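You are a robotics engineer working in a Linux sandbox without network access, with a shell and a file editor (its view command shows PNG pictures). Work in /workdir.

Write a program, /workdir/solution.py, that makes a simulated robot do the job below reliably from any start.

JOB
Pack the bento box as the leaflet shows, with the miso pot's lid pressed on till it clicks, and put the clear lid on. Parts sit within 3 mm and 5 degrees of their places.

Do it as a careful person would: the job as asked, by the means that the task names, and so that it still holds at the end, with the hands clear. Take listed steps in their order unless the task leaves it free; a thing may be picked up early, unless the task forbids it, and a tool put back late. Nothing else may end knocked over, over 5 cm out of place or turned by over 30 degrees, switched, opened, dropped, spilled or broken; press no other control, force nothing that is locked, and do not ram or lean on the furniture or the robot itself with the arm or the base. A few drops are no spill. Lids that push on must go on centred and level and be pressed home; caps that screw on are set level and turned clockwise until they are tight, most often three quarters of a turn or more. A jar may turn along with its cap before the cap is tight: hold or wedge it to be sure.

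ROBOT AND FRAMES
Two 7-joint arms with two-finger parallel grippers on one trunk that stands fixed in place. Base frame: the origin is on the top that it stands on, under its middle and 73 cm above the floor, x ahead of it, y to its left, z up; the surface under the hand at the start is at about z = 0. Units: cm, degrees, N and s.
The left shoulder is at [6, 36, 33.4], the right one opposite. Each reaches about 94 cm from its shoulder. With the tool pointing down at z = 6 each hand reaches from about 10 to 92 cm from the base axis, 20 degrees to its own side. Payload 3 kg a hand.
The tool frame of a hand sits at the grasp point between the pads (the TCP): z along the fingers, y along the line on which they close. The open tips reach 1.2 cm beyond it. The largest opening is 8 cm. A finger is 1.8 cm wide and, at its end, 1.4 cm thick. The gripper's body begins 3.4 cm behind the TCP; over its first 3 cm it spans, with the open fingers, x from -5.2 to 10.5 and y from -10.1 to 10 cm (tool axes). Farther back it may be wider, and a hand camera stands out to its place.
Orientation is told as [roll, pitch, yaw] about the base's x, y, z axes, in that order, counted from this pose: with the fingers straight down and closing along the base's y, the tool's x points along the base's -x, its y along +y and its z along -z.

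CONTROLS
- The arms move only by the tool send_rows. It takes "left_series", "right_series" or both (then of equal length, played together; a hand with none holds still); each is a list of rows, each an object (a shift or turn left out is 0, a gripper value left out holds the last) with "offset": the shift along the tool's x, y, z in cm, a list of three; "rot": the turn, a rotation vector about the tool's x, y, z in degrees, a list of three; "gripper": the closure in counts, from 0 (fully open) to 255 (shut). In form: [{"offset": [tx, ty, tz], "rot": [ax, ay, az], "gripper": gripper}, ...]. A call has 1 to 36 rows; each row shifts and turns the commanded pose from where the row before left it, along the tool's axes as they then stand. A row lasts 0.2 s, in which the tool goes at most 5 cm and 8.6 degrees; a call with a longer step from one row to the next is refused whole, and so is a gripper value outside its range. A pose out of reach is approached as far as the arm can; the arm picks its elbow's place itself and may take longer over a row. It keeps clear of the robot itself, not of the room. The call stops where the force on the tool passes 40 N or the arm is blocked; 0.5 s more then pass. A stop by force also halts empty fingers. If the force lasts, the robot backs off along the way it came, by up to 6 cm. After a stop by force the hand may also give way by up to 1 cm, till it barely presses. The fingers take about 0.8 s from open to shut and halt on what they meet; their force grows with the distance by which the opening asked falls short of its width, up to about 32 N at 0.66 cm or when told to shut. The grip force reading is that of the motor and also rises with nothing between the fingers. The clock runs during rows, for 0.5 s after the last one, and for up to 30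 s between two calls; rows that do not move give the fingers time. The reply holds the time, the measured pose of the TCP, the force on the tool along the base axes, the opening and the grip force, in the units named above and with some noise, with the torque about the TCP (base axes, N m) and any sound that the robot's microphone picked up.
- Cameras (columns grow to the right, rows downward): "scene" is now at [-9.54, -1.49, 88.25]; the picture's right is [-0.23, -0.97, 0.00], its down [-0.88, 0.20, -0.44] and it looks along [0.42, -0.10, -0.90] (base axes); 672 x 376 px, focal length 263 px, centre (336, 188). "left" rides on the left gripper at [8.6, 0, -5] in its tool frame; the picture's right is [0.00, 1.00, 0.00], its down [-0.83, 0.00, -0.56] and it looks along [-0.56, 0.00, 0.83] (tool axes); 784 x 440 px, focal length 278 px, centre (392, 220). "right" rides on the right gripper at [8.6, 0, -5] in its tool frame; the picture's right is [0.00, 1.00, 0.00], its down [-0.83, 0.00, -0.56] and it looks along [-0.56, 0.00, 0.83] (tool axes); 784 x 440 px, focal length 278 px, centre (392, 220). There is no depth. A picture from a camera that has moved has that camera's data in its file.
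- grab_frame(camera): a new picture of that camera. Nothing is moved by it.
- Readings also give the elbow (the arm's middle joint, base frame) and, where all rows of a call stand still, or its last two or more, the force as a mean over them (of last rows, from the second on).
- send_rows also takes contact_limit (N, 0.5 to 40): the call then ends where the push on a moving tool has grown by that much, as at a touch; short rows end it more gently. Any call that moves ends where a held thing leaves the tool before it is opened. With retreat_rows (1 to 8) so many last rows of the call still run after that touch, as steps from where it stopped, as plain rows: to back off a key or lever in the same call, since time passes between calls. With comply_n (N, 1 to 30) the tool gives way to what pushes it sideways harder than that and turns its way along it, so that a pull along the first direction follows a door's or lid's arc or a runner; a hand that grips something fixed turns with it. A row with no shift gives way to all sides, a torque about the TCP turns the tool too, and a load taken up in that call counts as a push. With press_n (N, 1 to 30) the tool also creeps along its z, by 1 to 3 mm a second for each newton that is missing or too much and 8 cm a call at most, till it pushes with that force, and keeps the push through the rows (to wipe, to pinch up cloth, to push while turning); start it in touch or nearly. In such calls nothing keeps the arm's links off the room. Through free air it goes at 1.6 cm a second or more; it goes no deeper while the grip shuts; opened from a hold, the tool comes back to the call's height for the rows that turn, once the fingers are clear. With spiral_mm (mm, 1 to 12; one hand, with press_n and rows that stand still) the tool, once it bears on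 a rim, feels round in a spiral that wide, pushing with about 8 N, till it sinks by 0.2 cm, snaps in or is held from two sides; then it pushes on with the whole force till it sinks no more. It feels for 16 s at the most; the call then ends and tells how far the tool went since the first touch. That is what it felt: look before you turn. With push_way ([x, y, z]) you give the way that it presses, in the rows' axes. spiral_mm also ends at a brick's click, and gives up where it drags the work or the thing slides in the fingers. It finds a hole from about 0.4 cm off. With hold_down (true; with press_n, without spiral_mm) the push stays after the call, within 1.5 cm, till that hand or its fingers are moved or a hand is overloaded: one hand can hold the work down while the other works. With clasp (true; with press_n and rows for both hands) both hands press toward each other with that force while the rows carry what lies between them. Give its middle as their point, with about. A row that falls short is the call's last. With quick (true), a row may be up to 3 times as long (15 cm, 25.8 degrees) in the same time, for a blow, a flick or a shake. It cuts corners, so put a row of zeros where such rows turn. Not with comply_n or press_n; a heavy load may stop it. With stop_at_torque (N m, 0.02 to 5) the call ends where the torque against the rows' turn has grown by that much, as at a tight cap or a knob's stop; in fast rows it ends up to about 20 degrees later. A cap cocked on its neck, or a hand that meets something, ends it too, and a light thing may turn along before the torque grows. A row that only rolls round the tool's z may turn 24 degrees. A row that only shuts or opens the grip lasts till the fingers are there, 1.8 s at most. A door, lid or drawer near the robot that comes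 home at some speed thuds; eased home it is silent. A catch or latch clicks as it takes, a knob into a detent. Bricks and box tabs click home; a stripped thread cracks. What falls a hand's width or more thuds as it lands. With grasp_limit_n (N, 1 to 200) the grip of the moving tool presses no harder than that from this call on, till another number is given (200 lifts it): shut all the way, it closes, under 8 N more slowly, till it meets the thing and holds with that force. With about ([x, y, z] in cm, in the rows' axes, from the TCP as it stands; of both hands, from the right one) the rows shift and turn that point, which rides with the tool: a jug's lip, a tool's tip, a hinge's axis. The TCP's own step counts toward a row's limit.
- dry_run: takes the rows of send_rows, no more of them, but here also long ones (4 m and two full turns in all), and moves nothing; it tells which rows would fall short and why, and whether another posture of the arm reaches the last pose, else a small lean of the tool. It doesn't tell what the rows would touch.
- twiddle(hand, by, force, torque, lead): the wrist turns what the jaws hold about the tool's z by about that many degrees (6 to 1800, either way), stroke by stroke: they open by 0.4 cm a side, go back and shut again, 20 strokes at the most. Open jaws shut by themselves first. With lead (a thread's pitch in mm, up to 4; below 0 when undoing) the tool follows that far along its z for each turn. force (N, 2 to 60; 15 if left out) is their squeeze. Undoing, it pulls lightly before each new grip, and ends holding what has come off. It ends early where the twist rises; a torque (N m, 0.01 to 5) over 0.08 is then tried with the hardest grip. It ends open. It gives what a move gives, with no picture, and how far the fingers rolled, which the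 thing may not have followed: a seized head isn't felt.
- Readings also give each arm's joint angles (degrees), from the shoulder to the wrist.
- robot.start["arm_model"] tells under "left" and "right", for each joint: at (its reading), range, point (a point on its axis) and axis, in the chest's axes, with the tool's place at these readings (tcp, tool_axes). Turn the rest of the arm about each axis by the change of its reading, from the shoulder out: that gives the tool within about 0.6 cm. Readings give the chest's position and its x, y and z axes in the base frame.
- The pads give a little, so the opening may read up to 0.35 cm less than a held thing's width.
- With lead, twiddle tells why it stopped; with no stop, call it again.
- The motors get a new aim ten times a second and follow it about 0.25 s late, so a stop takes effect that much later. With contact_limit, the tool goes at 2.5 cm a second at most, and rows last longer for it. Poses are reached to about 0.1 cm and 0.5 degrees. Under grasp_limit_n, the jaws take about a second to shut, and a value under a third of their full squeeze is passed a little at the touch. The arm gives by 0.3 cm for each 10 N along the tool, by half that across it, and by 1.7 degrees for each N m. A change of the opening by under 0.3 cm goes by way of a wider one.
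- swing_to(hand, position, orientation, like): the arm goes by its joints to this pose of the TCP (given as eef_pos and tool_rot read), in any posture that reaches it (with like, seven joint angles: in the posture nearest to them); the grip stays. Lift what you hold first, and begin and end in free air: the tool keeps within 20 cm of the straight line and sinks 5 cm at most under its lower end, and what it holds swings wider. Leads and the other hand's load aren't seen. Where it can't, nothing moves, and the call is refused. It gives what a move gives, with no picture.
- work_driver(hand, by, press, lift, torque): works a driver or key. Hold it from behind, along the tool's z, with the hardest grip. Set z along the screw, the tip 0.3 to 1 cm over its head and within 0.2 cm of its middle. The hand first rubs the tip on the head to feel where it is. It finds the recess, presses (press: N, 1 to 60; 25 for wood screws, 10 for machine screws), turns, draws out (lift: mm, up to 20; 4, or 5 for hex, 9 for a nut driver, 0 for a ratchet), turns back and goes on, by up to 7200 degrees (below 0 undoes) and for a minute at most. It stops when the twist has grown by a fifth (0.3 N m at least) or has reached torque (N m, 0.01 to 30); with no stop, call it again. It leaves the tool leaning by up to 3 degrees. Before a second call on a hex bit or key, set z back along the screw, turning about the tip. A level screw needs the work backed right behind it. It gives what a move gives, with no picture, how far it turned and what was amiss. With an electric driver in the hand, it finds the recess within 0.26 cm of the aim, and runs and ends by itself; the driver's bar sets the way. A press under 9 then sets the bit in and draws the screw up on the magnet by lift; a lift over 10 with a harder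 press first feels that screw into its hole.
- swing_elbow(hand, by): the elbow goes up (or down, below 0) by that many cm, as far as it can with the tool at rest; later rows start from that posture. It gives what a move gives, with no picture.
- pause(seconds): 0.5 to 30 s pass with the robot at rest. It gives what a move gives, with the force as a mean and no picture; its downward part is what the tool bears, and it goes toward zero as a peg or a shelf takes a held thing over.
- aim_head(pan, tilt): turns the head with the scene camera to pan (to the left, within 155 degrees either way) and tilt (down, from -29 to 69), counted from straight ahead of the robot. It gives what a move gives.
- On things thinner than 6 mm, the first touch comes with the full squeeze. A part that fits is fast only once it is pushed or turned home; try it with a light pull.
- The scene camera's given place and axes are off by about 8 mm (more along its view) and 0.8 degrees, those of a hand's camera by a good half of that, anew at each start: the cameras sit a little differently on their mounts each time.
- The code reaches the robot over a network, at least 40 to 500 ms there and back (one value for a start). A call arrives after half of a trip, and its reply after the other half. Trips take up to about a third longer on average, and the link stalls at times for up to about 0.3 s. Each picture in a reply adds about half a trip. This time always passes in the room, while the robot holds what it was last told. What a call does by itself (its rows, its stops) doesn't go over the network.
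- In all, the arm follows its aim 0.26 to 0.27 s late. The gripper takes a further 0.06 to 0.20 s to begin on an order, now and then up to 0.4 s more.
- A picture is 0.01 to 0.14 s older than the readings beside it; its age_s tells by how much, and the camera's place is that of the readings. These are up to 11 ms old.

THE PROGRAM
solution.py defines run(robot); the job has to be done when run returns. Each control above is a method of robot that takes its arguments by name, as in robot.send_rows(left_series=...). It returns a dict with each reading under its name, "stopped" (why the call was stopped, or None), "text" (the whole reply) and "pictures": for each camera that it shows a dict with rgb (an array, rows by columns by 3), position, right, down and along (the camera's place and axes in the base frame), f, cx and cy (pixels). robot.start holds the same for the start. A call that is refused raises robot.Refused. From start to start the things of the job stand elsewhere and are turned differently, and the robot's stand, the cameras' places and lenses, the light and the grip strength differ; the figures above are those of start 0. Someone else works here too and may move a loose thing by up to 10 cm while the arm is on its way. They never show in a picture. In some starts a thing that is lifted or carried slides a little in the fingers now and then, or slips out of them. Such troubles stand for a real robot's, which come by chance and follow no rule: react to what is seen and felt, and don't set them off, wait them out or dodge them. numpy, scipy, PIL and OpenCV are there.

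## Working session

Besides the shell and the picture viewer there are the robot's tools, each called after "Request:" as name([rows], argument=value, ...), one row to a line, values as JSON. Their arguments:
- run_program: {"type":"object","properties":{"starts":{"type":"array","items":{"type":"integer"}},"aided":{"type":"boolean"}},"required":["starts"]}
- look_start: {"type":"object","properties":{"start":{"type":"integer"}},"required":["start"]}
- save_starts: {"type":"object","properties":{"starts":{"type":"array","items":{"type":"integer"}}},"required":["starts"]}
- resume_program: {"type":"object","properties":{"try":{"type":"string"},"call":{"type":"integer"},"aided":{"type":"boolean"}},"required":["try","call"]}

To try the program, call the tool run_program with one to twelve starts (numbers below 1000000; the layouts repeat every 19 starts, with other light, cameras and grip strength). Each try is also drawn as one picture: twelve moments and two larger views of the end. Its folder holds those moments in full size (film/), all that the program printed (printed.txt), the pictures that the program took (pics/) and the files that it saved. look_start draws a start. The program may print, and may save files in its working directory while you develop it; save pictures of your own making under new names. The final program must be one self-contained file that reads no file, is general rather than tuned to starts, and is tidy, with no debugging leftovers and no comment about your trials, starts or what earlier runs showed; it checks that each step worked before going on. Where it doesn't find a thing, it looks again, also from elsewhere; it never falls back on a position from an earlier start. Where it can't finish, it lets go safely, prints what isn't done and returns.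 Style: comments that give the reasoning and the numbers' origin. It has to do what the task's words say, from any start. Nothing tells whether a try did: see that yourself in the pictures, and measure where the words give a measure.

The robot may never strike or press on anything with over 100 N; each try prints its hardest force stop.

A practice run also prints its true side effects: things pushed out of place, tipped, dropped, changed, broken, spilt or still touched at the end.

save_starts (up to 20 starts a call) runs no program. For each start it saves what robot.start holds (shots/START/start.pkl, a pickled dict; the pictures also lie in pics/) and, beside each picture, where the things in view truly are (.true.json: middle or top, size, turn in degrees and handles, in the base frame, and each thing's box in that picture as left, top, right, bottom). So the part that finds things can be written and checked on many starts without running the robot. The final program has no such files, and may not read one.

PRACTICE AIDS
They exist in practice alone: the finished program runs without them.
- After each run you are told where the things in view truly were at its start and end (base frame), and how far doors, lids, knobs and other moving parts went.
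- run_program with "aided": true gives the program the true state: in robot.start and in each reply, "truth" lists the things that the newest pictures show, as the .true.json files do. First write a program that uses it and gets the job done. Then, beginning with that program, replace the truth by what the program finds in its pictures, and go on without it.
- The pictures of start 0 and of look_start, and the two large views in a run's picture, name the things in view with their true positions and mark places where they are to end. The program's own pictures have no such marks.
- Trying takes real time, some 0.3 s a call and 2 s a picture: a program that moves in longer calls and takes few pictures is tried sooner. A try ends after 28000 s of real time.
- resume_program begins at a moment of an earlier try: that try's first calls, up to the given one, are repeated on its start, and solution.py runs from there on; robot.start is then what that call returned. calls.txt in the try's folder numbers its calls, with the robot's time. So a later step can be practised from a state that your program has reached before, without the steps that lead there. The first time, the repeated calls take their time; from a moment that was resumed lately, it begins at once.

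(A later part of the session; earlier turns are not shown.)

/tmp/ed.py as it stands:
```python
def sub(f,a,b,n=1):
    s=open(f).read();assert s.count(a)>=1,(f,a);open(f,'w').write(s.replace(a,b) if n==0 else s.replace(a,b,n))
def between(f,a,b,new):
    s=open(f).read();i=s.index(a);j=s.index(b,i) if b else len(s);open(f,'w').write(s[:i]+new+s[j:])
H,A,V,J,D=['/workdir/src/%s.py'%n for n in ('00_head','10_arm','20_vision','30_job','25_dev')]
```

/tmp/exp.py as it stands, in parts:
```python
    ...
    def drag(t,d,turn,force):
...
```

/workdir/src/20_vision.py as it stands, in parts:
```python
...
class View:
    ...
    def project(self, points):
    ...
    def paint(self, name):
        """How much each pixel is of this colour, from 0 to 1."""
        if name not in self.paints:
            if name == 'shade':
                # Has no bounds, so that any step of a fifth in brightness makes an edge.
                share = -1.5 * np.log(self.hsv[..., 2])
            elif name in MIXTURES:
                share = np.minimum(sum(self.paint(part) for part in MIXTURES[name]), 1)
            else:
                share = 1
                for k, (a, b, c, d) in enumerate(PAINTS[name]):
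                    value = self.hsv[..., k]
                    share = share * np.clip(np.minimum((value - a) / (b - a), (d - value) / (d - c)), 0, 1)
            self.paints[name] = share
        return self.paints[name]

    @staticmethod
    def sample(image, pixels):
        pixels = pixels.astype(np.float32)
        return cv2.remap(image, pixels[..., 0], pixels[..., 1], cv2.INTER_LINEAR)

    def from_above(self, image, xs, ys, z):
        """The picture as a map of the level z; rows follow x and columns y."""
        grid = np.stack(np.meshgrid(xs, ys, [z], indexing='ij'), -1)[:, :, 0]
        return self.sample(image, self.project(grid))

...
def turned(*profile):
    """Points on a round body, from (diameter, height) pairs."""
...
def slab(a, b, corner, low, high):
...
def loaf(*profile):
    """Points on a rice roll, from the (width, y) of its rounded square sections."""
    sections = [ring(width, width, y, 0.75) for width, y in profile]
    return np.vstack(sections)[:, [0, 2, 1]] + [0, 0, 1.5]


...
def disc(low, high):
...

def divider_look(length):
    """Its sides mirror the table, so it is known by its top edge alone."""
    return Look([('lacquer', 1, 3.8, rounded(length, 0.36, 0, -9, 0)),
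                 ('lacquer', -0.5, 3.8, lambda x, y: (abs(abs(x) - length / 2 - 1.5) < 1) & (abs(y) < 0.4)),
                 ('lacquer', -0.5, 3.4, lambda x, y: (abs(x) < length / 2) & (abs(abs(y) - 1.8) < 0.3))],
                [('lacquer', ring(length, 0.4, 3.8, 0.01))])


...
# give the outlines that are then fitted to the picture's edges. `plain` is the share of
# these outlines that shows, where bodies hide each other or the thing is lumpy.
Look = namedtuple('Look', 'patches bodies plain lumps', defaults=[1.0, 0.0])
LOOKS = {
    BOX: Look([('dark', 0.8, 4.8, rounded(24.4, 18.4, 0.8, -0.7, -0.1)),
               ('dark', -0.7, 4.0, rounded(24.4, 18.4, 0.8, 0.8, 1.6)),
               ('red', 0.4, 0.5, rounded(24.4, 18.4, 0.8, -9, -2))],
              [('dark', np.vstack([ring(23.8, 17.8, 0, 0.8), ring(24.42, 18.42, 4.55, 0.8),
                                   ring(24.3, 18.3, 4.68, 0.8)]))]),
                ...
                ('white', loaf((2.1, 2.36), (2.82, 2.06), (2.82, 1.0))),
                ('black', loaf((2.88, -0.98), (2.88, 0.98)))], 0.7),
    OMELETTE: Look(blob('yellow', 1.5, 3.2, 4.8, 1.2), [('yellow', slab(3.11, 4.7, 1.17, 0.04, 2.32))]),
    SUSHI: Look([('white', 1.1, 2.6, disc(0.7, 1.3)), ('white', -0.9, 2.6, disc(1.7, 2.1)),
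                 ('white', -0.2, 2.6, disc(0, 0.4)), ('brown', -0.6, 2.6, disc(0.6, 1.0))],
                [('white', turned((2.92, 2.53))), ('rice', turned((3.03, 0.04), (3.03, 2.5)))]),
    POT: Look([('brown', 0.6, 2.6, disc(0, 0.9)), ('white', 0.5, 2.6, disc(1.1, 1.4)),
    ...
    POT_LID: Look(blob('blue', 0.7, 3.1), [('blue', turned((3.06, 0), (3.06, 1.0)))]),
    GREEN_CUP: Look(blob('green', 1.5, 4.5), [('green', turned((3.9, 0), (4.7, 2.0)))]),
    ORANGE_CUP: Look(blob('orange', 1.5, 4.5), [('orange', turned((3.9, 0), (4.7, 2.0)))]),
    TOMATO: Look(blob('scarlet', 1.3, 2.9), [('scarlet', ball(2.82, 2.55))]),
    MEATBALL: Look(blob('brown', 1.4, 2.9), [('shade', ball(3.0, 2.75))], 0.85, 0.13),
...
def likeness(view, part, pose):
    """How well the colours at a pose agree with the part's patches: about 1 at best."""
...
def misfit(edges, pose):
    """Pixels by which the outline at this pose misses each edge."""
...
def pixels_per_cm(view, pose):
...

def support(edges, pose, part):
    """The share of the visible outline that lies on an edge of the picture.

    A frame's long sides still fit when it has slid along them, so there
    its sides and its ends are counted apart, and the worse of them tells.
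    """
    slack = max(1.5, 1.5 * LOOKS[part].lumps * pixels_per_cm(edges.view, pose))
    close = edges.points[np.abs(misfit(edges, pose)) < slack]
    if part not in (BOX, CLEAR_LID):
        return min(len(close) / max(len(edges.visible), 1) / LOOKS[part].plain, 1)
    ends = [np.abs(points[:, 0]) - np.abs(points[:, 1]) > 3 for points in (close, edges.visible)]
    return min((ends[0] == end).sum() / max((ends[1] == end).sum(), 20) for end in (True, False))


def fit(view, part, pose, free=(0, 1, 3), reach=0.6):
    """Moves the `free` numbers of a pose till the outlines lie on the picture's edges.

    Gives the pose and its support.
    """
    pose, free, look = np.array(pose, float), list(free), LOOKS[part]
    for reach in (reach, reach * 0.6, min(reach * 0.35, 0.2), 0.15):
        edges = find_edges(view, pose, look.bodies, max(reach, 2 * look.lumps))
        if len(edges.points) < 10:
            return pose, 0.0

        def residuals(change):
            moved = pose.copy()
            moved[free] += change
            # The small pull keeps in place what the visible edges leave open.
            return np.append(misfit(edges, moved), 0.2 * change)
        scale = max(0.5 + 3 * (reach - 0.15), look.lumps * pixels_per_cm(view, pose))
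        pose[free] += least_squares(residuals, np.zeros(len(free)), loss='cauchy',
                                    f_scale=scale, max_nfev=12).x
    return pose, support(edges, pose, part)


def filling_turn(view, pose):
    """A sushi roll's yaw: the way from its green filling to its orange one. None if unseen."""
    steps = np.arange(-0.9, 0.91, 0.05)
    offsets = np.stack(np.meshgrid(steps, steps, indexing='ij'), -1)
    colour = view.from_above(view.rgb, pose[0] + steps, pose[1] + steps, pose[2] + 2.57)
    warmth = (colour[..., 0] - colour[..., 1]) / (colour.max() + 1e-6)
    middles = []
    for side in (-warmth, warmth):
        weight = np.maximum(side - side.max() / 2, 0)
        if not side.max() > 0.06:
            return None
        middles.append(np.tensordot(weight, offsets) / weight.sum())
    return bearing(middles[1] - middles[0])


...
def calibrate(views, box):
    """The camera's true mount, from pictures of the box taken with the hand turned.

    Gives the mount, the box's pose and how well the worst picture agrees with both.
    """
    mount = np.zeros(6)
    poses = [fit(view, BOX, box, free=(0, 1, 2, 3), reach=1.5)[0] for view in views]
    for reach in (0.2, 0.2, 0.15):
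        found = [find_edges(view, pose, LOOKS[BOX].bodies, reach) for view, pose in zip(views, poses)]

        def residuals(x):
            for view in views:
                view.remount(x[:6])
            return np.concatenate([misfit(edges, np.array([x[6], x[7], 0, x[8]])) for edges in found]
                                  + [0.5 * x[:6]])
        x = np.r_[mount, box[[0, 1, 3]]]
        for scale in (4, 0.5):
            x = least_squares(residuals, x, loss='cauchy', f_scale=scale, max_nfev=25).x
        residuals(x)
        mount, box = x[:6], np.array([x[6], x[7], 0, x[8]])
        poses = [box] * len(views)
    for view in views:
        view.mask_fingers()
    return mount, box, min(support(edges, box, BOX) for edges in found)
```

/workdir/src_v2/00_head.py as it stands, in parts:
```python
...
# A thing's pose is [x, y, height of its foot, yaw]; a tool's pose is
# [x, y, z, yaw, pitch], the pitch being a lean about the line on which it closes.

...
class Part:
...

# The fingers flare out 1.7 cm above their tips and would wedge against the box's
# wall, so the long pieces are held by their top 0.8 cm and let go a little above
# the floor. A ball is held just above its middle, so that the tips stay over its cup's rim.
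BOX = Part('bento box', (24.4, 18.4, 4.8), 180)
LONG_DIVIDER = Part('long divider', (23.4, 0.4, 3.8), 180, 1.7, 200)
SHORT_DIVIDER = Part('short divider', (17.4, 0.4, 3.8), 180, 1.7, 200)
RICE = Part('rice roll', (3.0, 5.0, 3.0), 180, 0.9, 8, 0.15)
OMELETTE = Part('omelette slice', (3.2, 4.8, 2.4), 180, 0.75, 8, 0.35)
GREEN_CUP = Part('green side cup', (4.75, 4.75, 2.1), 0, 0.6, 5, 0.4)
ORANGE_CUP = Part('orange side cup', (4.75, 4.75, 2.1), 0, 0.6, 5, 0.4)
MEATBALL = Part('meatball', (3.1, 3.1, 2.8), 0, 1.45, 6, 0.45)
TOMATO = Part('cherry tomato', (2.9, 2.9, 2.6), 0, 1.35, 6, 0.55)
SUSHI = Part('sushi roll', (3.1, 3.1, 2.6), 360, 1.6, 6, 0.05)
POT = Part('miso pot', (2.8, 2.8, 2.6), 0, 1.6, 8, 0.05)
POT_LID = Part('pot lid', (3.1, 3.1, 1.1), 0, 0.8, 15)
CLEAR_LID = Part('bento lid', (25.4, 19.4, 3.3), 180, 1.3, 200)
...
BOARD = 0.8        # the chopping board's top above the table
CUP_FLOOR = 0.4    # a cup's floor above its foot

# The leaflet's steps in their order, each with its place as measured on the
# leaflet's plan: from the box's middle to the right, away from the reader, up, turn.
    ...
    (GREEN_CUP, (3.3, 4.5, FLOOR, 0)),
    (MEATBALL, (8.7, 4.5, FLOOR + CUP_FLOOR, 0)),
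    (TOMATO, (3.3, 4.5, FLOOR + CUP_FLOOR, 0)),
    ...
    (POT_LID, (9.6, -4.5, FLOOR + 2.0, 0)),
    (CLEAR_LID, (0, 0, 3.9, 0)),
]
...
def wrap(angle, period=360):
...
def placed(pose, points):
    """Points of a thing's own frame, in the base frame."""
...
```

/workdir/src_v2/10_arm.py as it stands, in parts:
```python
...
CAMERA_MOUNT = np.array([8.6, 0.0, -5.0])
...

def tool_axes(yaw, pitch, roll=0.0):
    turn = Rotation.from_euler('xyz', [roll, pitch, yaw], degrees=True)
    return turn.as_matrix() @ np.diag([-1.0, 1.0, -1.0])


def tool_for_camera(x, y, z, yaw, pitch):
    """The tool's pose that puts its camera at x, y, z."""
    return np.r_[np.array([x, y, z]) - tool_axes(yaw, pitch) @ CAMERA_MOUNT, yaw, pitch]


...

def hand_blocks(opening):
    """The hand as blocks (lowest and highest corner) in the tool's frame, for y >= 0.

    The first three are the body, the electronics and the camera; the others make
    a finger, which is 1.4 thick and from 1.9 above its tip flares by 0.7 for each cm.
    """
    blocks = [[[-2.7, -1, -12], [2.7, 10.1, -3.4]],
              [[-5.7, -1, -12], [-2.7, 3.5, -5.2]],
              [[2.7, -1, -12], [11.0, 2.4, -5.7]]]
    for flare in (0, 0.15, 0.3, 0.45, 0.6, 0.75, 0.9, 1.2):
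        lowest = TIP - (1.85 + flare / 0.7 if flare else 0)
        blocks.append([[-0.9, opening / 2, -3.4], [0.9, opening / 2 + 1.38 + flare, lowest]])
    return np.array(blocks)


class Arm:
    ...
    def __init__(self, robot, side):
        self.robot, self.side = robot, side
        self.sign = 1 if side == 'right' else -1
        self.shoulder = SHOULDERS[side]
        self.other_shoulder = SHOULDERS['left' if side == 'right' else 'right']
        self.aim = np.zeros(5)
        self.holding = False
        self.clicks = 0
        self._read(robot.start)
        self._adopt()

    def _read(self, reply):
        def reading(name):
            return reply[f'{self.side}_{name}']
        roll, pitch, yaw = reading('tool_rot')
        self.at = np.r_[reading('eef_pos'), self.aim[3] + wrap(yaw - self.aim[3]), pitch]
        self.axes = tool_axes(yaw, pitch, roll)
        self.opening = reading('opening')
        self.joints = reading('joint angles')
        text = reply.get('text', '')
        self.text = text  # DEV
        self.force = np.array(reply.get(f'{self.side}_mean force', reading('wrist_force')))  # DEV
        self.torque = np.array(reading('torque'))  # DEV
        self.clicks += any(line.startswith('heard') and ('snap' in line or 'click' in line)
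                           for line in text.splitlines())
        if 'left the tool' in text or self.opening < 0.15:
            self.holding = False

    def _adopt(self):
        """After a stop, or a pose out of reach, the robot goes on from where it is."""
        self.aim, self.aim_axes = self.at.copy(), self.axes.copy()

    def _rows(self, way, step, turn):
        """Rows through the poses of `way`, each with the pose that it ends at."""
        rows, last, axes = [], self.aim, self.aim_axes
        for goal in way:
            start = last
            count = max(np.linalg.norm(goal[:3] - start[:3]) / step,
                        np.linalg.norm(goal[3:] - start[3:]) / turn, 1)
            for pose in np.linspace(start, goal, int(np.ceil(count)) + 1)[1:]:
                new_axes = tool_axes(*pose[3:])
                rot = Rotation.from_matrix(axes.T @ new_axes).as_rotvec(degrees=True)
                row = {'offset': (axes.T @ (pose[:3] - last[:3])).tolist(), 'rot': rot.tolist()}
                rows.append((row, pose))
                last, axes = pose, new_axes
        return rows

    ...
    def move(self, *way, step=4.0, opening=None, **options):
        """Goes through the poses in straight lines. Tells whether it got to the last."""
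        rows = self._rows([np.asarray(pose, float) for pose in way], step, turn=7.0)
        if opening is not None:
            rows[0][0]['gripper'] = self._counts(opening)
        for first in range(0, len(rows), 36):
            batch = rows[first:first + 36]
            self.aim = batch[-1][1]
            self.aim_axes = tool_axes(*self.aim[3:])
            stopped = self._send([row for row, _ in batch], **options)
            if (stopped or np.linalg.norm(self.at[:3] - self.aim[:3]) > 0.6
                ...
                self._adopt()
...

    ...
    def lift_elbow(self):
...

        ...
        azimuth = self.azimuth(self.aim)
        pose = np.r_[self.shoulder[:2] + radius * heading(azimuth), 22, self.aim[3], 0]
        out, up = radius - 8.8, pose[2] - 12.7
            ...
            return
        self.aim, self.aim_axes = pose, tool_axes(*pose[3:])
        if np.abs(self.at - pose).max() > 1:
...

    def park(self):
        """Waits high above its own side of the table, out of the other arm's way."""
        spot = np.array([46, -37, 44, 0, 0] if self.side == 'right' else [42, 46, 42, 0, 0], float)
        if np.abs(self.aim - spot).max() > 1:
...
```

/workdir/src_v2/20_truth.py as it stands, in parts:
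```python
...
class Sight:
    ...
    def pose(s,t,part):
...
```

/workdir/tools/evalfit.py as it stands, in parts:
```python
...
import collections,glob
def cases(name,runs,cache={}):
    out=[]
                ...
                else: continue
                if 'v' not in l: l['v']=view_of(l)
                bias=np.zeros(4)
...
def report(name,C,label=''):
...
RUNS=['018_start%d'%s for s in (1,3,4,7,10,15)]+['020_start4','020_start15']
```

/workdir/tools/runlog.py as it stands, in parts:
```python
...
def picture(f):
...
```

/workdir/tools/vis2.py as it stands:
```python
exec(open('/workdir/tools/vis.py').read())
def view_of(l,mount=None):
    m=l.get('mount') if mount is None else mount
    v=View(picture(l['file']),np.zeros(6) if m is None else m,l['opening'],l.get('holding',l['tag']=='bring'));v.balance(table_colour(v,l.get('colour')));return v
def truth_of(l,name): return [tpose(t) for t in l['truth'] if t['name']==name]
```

```bash
cd /workdir; free -g | head -2; python3 - <<'E'
exec(open('/tmp/ed.py').read())
f='/workdir/tools/evalfit.py'
sub(f,"def cases(name,runs,cache={}):","def cases(name,runs,kinds=('in','hover'),cache={}):")
sub(f,"if 'v' not in l: l['v']=view_of(l)","if kind not in kinds: continue\n                v=view_of(l)")
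sub(f,"l['v']","v",0)
E
cat > /tmp/a.py <<'E'
exec(open('/workdir/tools/evalfit.py').read())
for n in ('orange side cup','green side cup','rice roll','omelette slice','sushi roll','cherry tomato','miso pot'):
  C=None;C=cases(n,RUNS)[:50];P=PARTS[n];o=LOOKS[P]
  for lumps in (0,.08,.13)[:3 if n[0] in 'ogr' else 1]:
        LOOKS[P]=o._replace(lumps=lumps);report(n,C,f'{lumps}')
E
time python3 /tmp/a.py
```

```text
               total        used        free      shared  buff/cache   available
Mem:               3           0           3           0           0           3
orange side cup 0                      hover n 14 rms 0.081 max 0.12 yaw rms 0.0 max 0.0 | support 0.84 min 0.71 like 0.96 min 0.94
orange side cup 0                      in    n 74 rms 0.052 max 0.09 yaw rms 0.0 max 0.0 | support 0.85 min 0.76 like 0.74 min 0.57
orange side cup 0.08                   hover n 14 rms 0.083 max 0.12 yaw rms 0.0 max 0.0 | support 0.93 min 0.77 like 0.96 min 0.94
orange side cup 0.08                   in    n 74 rms 0.051 max 0.09 yaw rms 0.0 max 0.0 | support 0.97 min 0.91 like 0.74 min 0.57
orange side cup 0.13                   hover n 14 rms 0.085 max 0.11 yaw rms 0.0 max 0.0 | support 0.94 min 0.77 like 0.96 min 0.94
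orange side cup 0.13                   in    n 74 rms 0.050 max 0.09 yaw rms 0.0 max 0.0 | support 1.00 min 0.97 like 0.74 min 0.57
green side cup 0                      hover n  6 rms 0.055 max 0.07 yaw rms 0.0 max 0.0 | support 0.87 min 0.80 like 0.95 min 0.93
green side cup 0                      in    n 20 rms 0.093 max 0.14 yaw rms 0.0 max 0.0 | support 0.93 min 0.75 like 0.52 min 0.31
green side cup 0.08                   hover n  6 rms 0.056 max 0.06 yaw rms 0.0 max 0.0 | support 0.99 min 0.98 like 0.95 min 0.94
green side cup 0.08                   in    n 20 rms 0.094 max 0.14 yaw rms 0.0 max 0.0 | support 0.96 min 0.91 like 0.52 min 0.31
green side cup 0.13                   hover n  6 rms 0.056 max 0.06 yaw rms 0.0 max 0.0 | support 1.00 min 0.99 like 0.95 min 0.94
green side cup 0.13                   in    n 20 rms 0.093 max 0.14 yaw rms 0.0 max 0.0 | support 1.00 min 1.00 like 0.52 min 0.31
rice roll      0                      hover n 38 rms 0.070 max 0.12 yaw rms 0.7 max 1.5 | support 0.91 min 0.75 like 1.49 min 1.47
rice roll      0                      in    n 62 rms 0.048 max 0.09 yaw rms 0.5 max 1.3 | support 0.89 min 0.73 like 1.37 min 1.17
rice roll      0.08                   hover n 38 rms 0.069 max 0.12 yaw rms 0.6 max 1.7 | support 0.97 min 0.84 like 1.49 min 1.47
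rice roll      0.08                   in    n 62 rms 0.048 max 0.09 yaw rms 0.5 max 1.3 | support 0.93 min 0.78 like 1.37 min 1.17
rice roll      0.13                   hover n 38 rms 0.070 max 0.13 yaw rms 0.6 max 1.9 | support 1.00 min 0.96 like 1.49 min 1.47
rice roll      0.13                   in    n 62 rms 0.048 max 0.10 yaw rms 0.6 max 1.7 | support 0.98 min 0.87 like 1.37 min 1.17
omelette slice 0                      hover n 24 rms 0.058 max 0.09 yaw rms 0.1 max 0.3 | support 0.97 min 0.93 like 0.84 min 0.82
omelette slice 0                      in    n 48 rms 0.059 max 0.12 yaw rms 1.6 max 2.8 | support 0.92 min 0.87 like 1.00 min 1.00
omelette slice 0.08                   hover n 24 rms 0.058 max 0.09 yaw rms 0.1 max 0.4 | support 0.97 min 0.91 like 0.84 min 0.82
omelette slice 0.08                   in    n 48 rms 0.057 max 0.11 yaw rms 1.1 max 2.1 | support 1.00 min 0.98 like 1.00 min 1.00
omelette slice 0.13                   hover n 24 rms 0.059 max 0.09 yaw rms 0.1 max 0.4 | support 0.97 min 0.92 like 0.84 min 0.82
omelette slice 0.13                   in    n 48 rms 0.057 max 0.10 yaw rms 1.0 max 1.9 | support 1.00 min 1.00 like 1.00 min 1.00
sushi roll     0                      hover n 20 rms 0.063 max 0.12 yaw rms 0.0 max 0.0 | support 0.85 min 0.83 like 1.10 min 1.09
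sushi roll     0                      in    n 66 rms 0.079 max 0.30 yaw rms 0.0 max 0.0 | support 0.72 min 0.25 like 0.89 min 0.55
cherry tomato  0                      hover n 12 rms 0.047 max 0.06 yaw rms 0.0 max 0.0 | support 0.87 min 0.54 like 0.94 min 0.91
cherry tomato  0                      in    n 14 rms 0.057 max 0.10 yaw rms 0.0 max 0.0 | support 1.00 min 1.00 like 0.94 min 0.91
miso pot       0                      hover n  4 rms 0.056 max 0.06 yaw rms 0.0 max 0.0 | support 1.00 min 1.00 like 0.88 min 0.87
miso pot       0                      in    n 20 rms 0.173 max 0.37 yaw rms 0.0 max 0.0 | support 0.35 min 0.00 like 0.39 min -0.00
real	0m26.073s
user	0m22.515s
sys	0m2.418s
```

```bash
cd /workdir; cat > /tmp/e.py <<'E'
exec(open('/tmp/ed.py').read())
# ---- head
sub(H,"""[x, y, z, yaw, pitch], the pitch being a lean about the line on which it closes.""","""[x, y, z, yaw, pitch, roll], the pitch being a lean about the line on which it closes.""")
between(H,"# The fingers flare out","BOX = Part","""# The fingers flare out 1.9 cm above their tips and would wedge against the box's wall, so
# the wide pieces are held by their top and let go a little above the floor. A ball is held
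# just below its middle and let go with the tips still above its cup's rim.
""")
between(H,"GREEN_CUP = Part","POT_LID = Part","""GREEN_CUP = Part('green side cup', (4.75, 4.75, 2.1), 0, 0.55, 5, 0.5)
ORANGE_CUP = Part('orange side cup', (4.75, 4.75, 2.1), 0, 0.55, 5, 0.5)
MEATBALL = Part('meatball', (3.1, 3.1, 2.8), 0, 1.55, 6, 0.55)
TOMATO = Part('cherry tomato', (2.9, 2.9, 2.6), 0, 1.45, 6, 0.65)
SUSHI = Part('sushi roll', (3.1, 3.1, 2.6), 360, 1.6, 6, 0.15)
POT = Part('miso pot', (2.8, 2.8, 2.6), 0, 1.6, 8, 0.15)
""")
between(H,"CUP_FLOOR =","# The leaflet's","""COVERED = 3.8      # the clear lid's foot when it is home on the box

DIVIDERS = (LONG_DIVIDER, SHORT_DIVIDER)
CUPS = (GREEN_CUP, ORANGE_CUP)
# What sits in or on another part, and how far above that part's foot.
SEATS = {MEATBALL: (ORANGE_CUP, 0.4), TOMATO: (GREEN_CUP, 0.4), POT_LID: (POT, 2.0)}

""")
sub(H,"FLOOR + CUP_FLOOR","FLOOR + 0.4",0)
sub(H,"(CLEAR_LID, (0, 0, 3.9, 0))","(CLEAR_LID, (0, 0, COVERED, 0))")
# ---- arm
sub(A,"def tool_axes(yaw, pitch, roll=0.0):","def tool_axes(yaw, pitch, roll=0.0):")
sub(A,"@ CAMERA_MOUNT, yaw, pitch]","@ CAMERA_MOUNT, yaw, pitch, 0]")
sub(A,"""def hand_blocks(opening):""",'''def swung(tool, pivot, turn):
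    """The tool's pose after a turn (a rotation vector in the base's axes) about a point."""
    rotation = Rotation.from_rotvec(turn, degrees=True)
    axes = rotation.as_matrix() @ tool_axes(*tool[3:]) @ tool_axes(0, 0)
    roll, pitch, yaw = Rotation.from_matrix(axes).as_euler('xyz', degrees=True)
    return np.r_[pivot + rotation.apply(tool[:3] - pivot), tool[3] + wrap(yaw - tool[3]), pitch, roll]


def hand_blocks(opening):''')
sub(A,"self.aim = np.zeros(5)","self.aim = np.zeros(6)")
sub(A,"""wrap(yaw - self.aim[3]), pitch]
        self.axes = tool_axes(yaw, pitch, roll)
""","""wrap(yaw - self.aim[3]), pitch, roll]
""")
sub(A,"self.aim, self.aim_axes = self.at.copy(), self.axes.copy()","self.aim = self.at.copy()")
sub(A,"rows, last, axes = [], self.aim, self.aim_axes","rows, last, axes = [], self.aim, tool_axes(*self.aim[3:])")
sub(A,"step, turn=7.0)","step, turn=6.5)")
sub(A,"""            self.aim_axes = tool_axes(*self.aim[3:])
""","")
sub(A,"""    @staticmethod
    def _counts""",'''    def drag(self, shift, force):
        """Moves by `shift` while pressing down; the first rows let the push build up."""
        self.move(*[self.aim] * 3, self.aim + shift, step=0.1, press_n=force)
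        self._adopt()

    @staticmethod
    def _counts''')
sub(A,"22, self.aim[3], 0]","22, self.aim[3], 0, 0]")
sub(A,"self.aim, self.aim_axes = pose, tool_axes(*pose[3:])","self.aim = pose")
sub(A,"np.array([46, -37, 44, 0, 0] if self.side == 'right' else [42, 46, 42, 0, 0], float)","np.r_[(46.0, -37, 44) if self.side == 'right' else (42.0, 46, 42), 0, 0, 0]")
# ---- vision
sub(V,"""            if name == 'shade':
                # Has no bounds, so that any step of a fifth in brightness makes an edge.
                share = -1.5 * np.log(self.hsv[..., 2])
""","""            if name in ('light', 'shade'):
                # These have no bounds: any step of a fifth in brightness makes an edge.
                share = np.log(self.hsv[..., 2]) * (1.5 if name == 'light' else -1.5)
""")
sub(V,"""def divider_look(length):""",'''def cup_look(paint):
    """Its floor may be filled, or mirror the lamp, so it is known by its wall alone."""
    return Look([(paint, 1, 1.8, disc(1.7, 2.15)), (paint, -0.8, 1.5, disc(2.75, 3.35))],
                [(paint, turned((3.9, 0), (4.7, 2.0)))], lumps=0.08)


def divider_look(length):''')
between(V,"    GREEN_CUP: Look","    TOMATO: Look","""    GREEN_CUP: cup_look('green'),
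    ORANGE_CUP: cup_look('orange'),
""")
sub(V,"(2.88, 0.98)))], 0.7),","(2.88, 0.98)))], 0.7, 0.08),")
sub(V,"[('yellow', slab(3.11, 4.7, 1.17, 0.04, 2.32))]),","\n                   [('yellow', slab(3.11, 4.7, 1.17, 0.04, 2.32))], lumps=0.13),")
sub(V,"1.2), \n","1.2),\n")
sub(V,"""# these outlines that shows, where bodies hide each other or the thing is lumpy.""","""# these outlines that shows, where bodies hide each other or the ground is of the same
# colour, and `lumps` is how far the real outline strays from them.""")
between(V,"def support(","def fit(",'''def support(edges, pose, part, strict=True):
    """The share of the visible outline that lies on an edge of the picture.

    A frame's long sides still fit when it has slid along them, so strictly
    its sides and its ends are counted apart, and the worse of them tells.
    """
    slack = max(1.5, 1.5 * LOOKS[part].lumps * pixels_per_cm(edges.view, pose))
    close = edges.points[np.abs(misfit(edges, pose)) < slack]
    if not (strict and part in (BOX, CLEAR_LID)):
        return min(len(close) / max(len(edges.visible), 1) / LOOKS[part].plain, 1)
    ends = [np.abs(points[:, 0]) - np.abs(points[:, 1]) > 3 for points in (close, edges.visible)]
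    return min((ends[0] == end).sum() / max((ends[1] == end).sum(), 20) for end in (True, False))


''')
sub(V,"def fit(view, part, pose, free=(0, 1, 3), reach=0.6):","def fit(view, part, pose, free=(0, 1, 3), reach=0.6, strict=True):")
sub(V,"return pose, support(edges, pose, part)","return pose, support(edges, pose, part, strict)")
sub(V,"min(support(edges, box, BOX) for edges in found)","min(support(edges, box, BOX, strict=False) for edges in found)")
E
python3 /tmp/e.py
cat > /tmp/a.py <<'E'
exec(open('/workdir/tools/evalfit.py').read())
for n in ('orange side cup','green side cup'):
  C=None;C=cases(n,RUNS,('in','hover','far'))[:70];report(n,C)
n='sushi roll';C=None;C=cases(n,RUNS,('in','hover','far'))[:80];o=LOOKS[SUSHI];report(n,C,'old')
for d in (2.85,2.92):
  LOOKS[SUSHI]=o._replace(bodies=[('light',turned((d,2.55)))]);report(n,C,'light %s'%d)
C=None
C=cases('orange side cup',RUNS,('in',))
print(np.array([[(lambda m:m[1]*likeness(v,MEATBALL,m[0]))(fit(v,MEATBALL,p+[0,0,.4,0],(0,1))),k] for _,v,p,r,k in C]).T)
E
time python3 /tmp/a.py
```

```text
orange side cup                        far   n 22 rms 0.120 max 0.18 yaw rms 0.0 max 0.0 | support 0.98 min 0.89 like 0.99 min 0.89
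orange side cup                        hover n 14 rms 0.083 max 0.12 yaw rms 0.0 max 0.0 | support 0.93 min 0.77 like 0.95 min 0.93
orange side cup                        in    n 74 rms 0.051 max 0.09 yaw rms 0.0 max 0.0 | support 0.97 min 0.91 like 0.96 min 0.71
green side cup                        far   n 36 rms 0.112 max 0.27 yaw rms 0.0 max 0.0 | support 0.94 min 0.80 like 0.92 min 0.39
green side cup                        hover n  6 rms 0.056 max 0.06 yaw rms 0.0 max 0.0 | support 0.99 min 0.98 like 0.95 min 0.94
green side cup                        in    n 20 rms 0.094 max 0.14 yaw rms 0.0 max 0.0 | support 0.96 min 0.91 like 0.95 min 0.89
sushi roll     old                    far   n 62 rms 0.077 max 0.14 yaw rms 0.0 max 0.0 | support 0.86 min 0.75 like 1.08 min 1.07
sushi roll     old                    hover n 20 rms 0.063 max 0.12 yaw rms 0.0 max 0.0 | support 0.85 min 0.83 like 1.10 min 1.09
sushi roll     old                    in    n 66 rms 0.072 max 0.14 yaw rms 0.0 max 0.0 | support 0.72 min 0.29 like 0.89 min 0.55
sushi roll     light 2.85             far   n 62 rms 0.079 max 0.13 yaw rms 0.0 max 0.0 | support 0.96 min 0.85 like 1.08 min 1.07
sushi roll     light 2.85             hover n 20 rms 0.106 max 0.17 yaw rms 0.0 max 0.0 | support 0.81 min 0.73 like 1.09 min 1.09
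sushi roll     light 2.85             in    n 66 rms 0.082 max 0.14 yaw rms 0.0 max 0.0 | support 0.92 min 0.75 like 0.90 min 0.57
sushi roll     light 2.92             far   n 62 rms 0.076 max 0.13 yaw rms 0.0 max 0.0 | support 0.95 min 0.81 like 1.08 min 1.07
sushi roll     light 2.92             hover n 20 rms 0.075 max 0.13 yaw rms 0.0 max 0.0 | support 0.88 min 0.73 like 1.10 min 1.09
sushi roll     light 2.92             in    n 66 rms 0.069 max 0.13 yaw rms 0.0 max 0.0 | support 0.97 min 0.79 like 0.90 min 0.56
[[ 0.28  0.29  0.32  0.33  0.33  0.33  0.33  0.3   0.36  0.34  0.31  0.26  0.3   0.34  0.31  0.26  0.35  0.36  0.29  0.2   0.34  0.34  0.23  0.3   0.29  0.28  0.22  0.5   0.53  0.53  0.26  0.27
   0.24  0.3   0.55  0.55  0.49]
 [91.   58.   41.   52.   53.   57.   61.   65.   69.   73.   77.   81.   85.   55.   56.   60.   64.   68.   72.   76.   80.   84.   88.   25.   26.   27.   28.   33.   34.   35.   25.   26.
  27.   28.   41.   42.   43.  ]]
real	0m16.347s
user	0m14.338s
sys	0m2.177s
```

```bash
cd /workdir; python3 - <<'E'
exec(open('/tmp/ed.py').read())
sub(V,"[('white', turned((2.92, 2.53))), ('rice', turned((3.03, 0.04), (3.03, 2.5)))]),","[('light', turned((2.92, 2.55)))]),")
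E
cat > /tmp/a.py <<'E'
exec(open('/workdir/tools/evalfit.py').read())
def stats(v,p):
    out=[]
    for lo,hi in((0,1.3),(1.95,2.55),(2.7,3.3)):
        x,y=np.mgrid[-4:4:.1,-4:4:.1];w=disc(lo,hi)(x,y);px=v.project(placed(p,np.c_[x[w],y[w],np.full(w.sum(),1.4)]))[None]
        out+=[v.sample(v.paint('brown'),px).mean(),*np.median(v.sample(v.hsv,px)[0],0)]
    return np.array(out)
for kind,v,p,r,k in cases('meatball',RUNS,('in','hover')): print(kind,r,k,stats(v,p))
for kind,v,p,r,k in cases('orange side cup',RUNS,('in',))[::4]: print('cup',r,k,stats(v,p+[0,0,.4,0]))
E
time python3 /tmp/a.py
```

```text
hover 018_start1 99 [  0.9   17.8    0.39   0.34   0.   207.54   0.34   0.9    0.   207.42   0.35   0.95]
hover 018_start1 102 [  0.92  18.07   0.41   0.34   0.   207.31   0.36   0.84   0.   207.16   0.36   0.91]
hover 018_start3 66 [  0.89  17.87   0.36   0.34   0.   205.96   0.35   0.82   0.   205.67   0.35   0.87]
hover 018_start3 69 [  0.86  19.94   0.37   0.29   0.   205.65   0.35   0.78   0.   205.17   0.35   0.84]
hover 018_start4 49 [  0.86  16.69   0.38   0.3    0.   207.46   0.36   0.85   0.   207.24   0.36   0.89]
hover 020_start4 30 [  0.84  16.71   0.4    0.3    0.   207.36   0.36   0.85   0.   207.14   0.35   0.9 ]
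in 020_start4 33 [ 0.75 19.46  0.58  0.34  0.15 22.64  0.82  0.5   0.03 -2.3   0.48  0.55]
in 020_start4 34 [ 0.72 19.51  0.56  0.34  0.16 19.14  0.78  0.52  0.04 -3.01  0.45  0.54]
in 020_start4 35 [ 0.72 19.44  0.58  0.35  0.17 21.41  0.79  0.52  0.04 -3.72  0.42  0.53]
hover 020_start15 30 [  0.92  16.13   0.38   0.31   0.02 208.39   0.34   0.87   0.   208.22   0.34   0.93]
in 020_start15 41 [ 0.81 19.3   0.6   0.34  0.15 17.52  0.66  0.44  0.06  0.77  0.62  0.47]
in 020_start15 42 [ 0.81 19.2   0.6   0.35  0.15 17.89  0.74  0.43  0.07  0.97  0.59  0.47]
in 020_start15 43 [ 0.74 19.77  0.62  0.34  0.18 23.94  0.82  0.5   0.   -0.37  0.56  0.47]
cup 018_start1 91 [ 0.98 22.8   0.56  0.72  0.26 27.77  0.82  0.64  0.   -5.22  0.29  0.45]
cup 018_start10 53 [ 1.   22.9   0.56  0.62  0.25 27.87  0.82  0.59  0.   -5.12  0.3   0.43]
cup 018_start10 69 [ 1.   23.16  0.57  0.6   0.25 27.86  0.82  0.56  0.   -3.6   0.36  0.42]
cup 018_start10 85 [ 0.95 22.44  0.51  0.79  0.23 28.05  0.82  0.65  0.   -5.83  0.27  0.52]
cup 018_start15 64 [ 1.   23.27  0.61  0.65  0.21 27.6   0.82  0.6   0.   -3.06  0.42  0.41]
cup 018_start15 80 [ 1.   23.37  0.6   0.65  0.22 27.56  0.82  0.59  0.   -2.05  0.42  0.38]
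cup 020_start4 26 [ 1.   22.3   0.53  0.7   0.23 27.31  0.83  0.61  0.   -6.08  0.38  0.54]
cup 020_start4 34 [ 0.76 19.26  0.53  0.36  0.21 24.39  0.86  0.49  0.   -3.45  0.45  0.55]
cup 020_start15 27 [ 1.   23.01  0.58  0.67  0.22 27.74  0.82  0.63  0.   -0.98  0.5   0.5 ]
cup 020_start15 43 [ 0.68 19.81  0.61  0.33  0.21 23.45  0.86  0.48  0.   -0.39  0.57  0.46]
real	0m2.510s
user	0m2.465s
sys	0m0.273s
```

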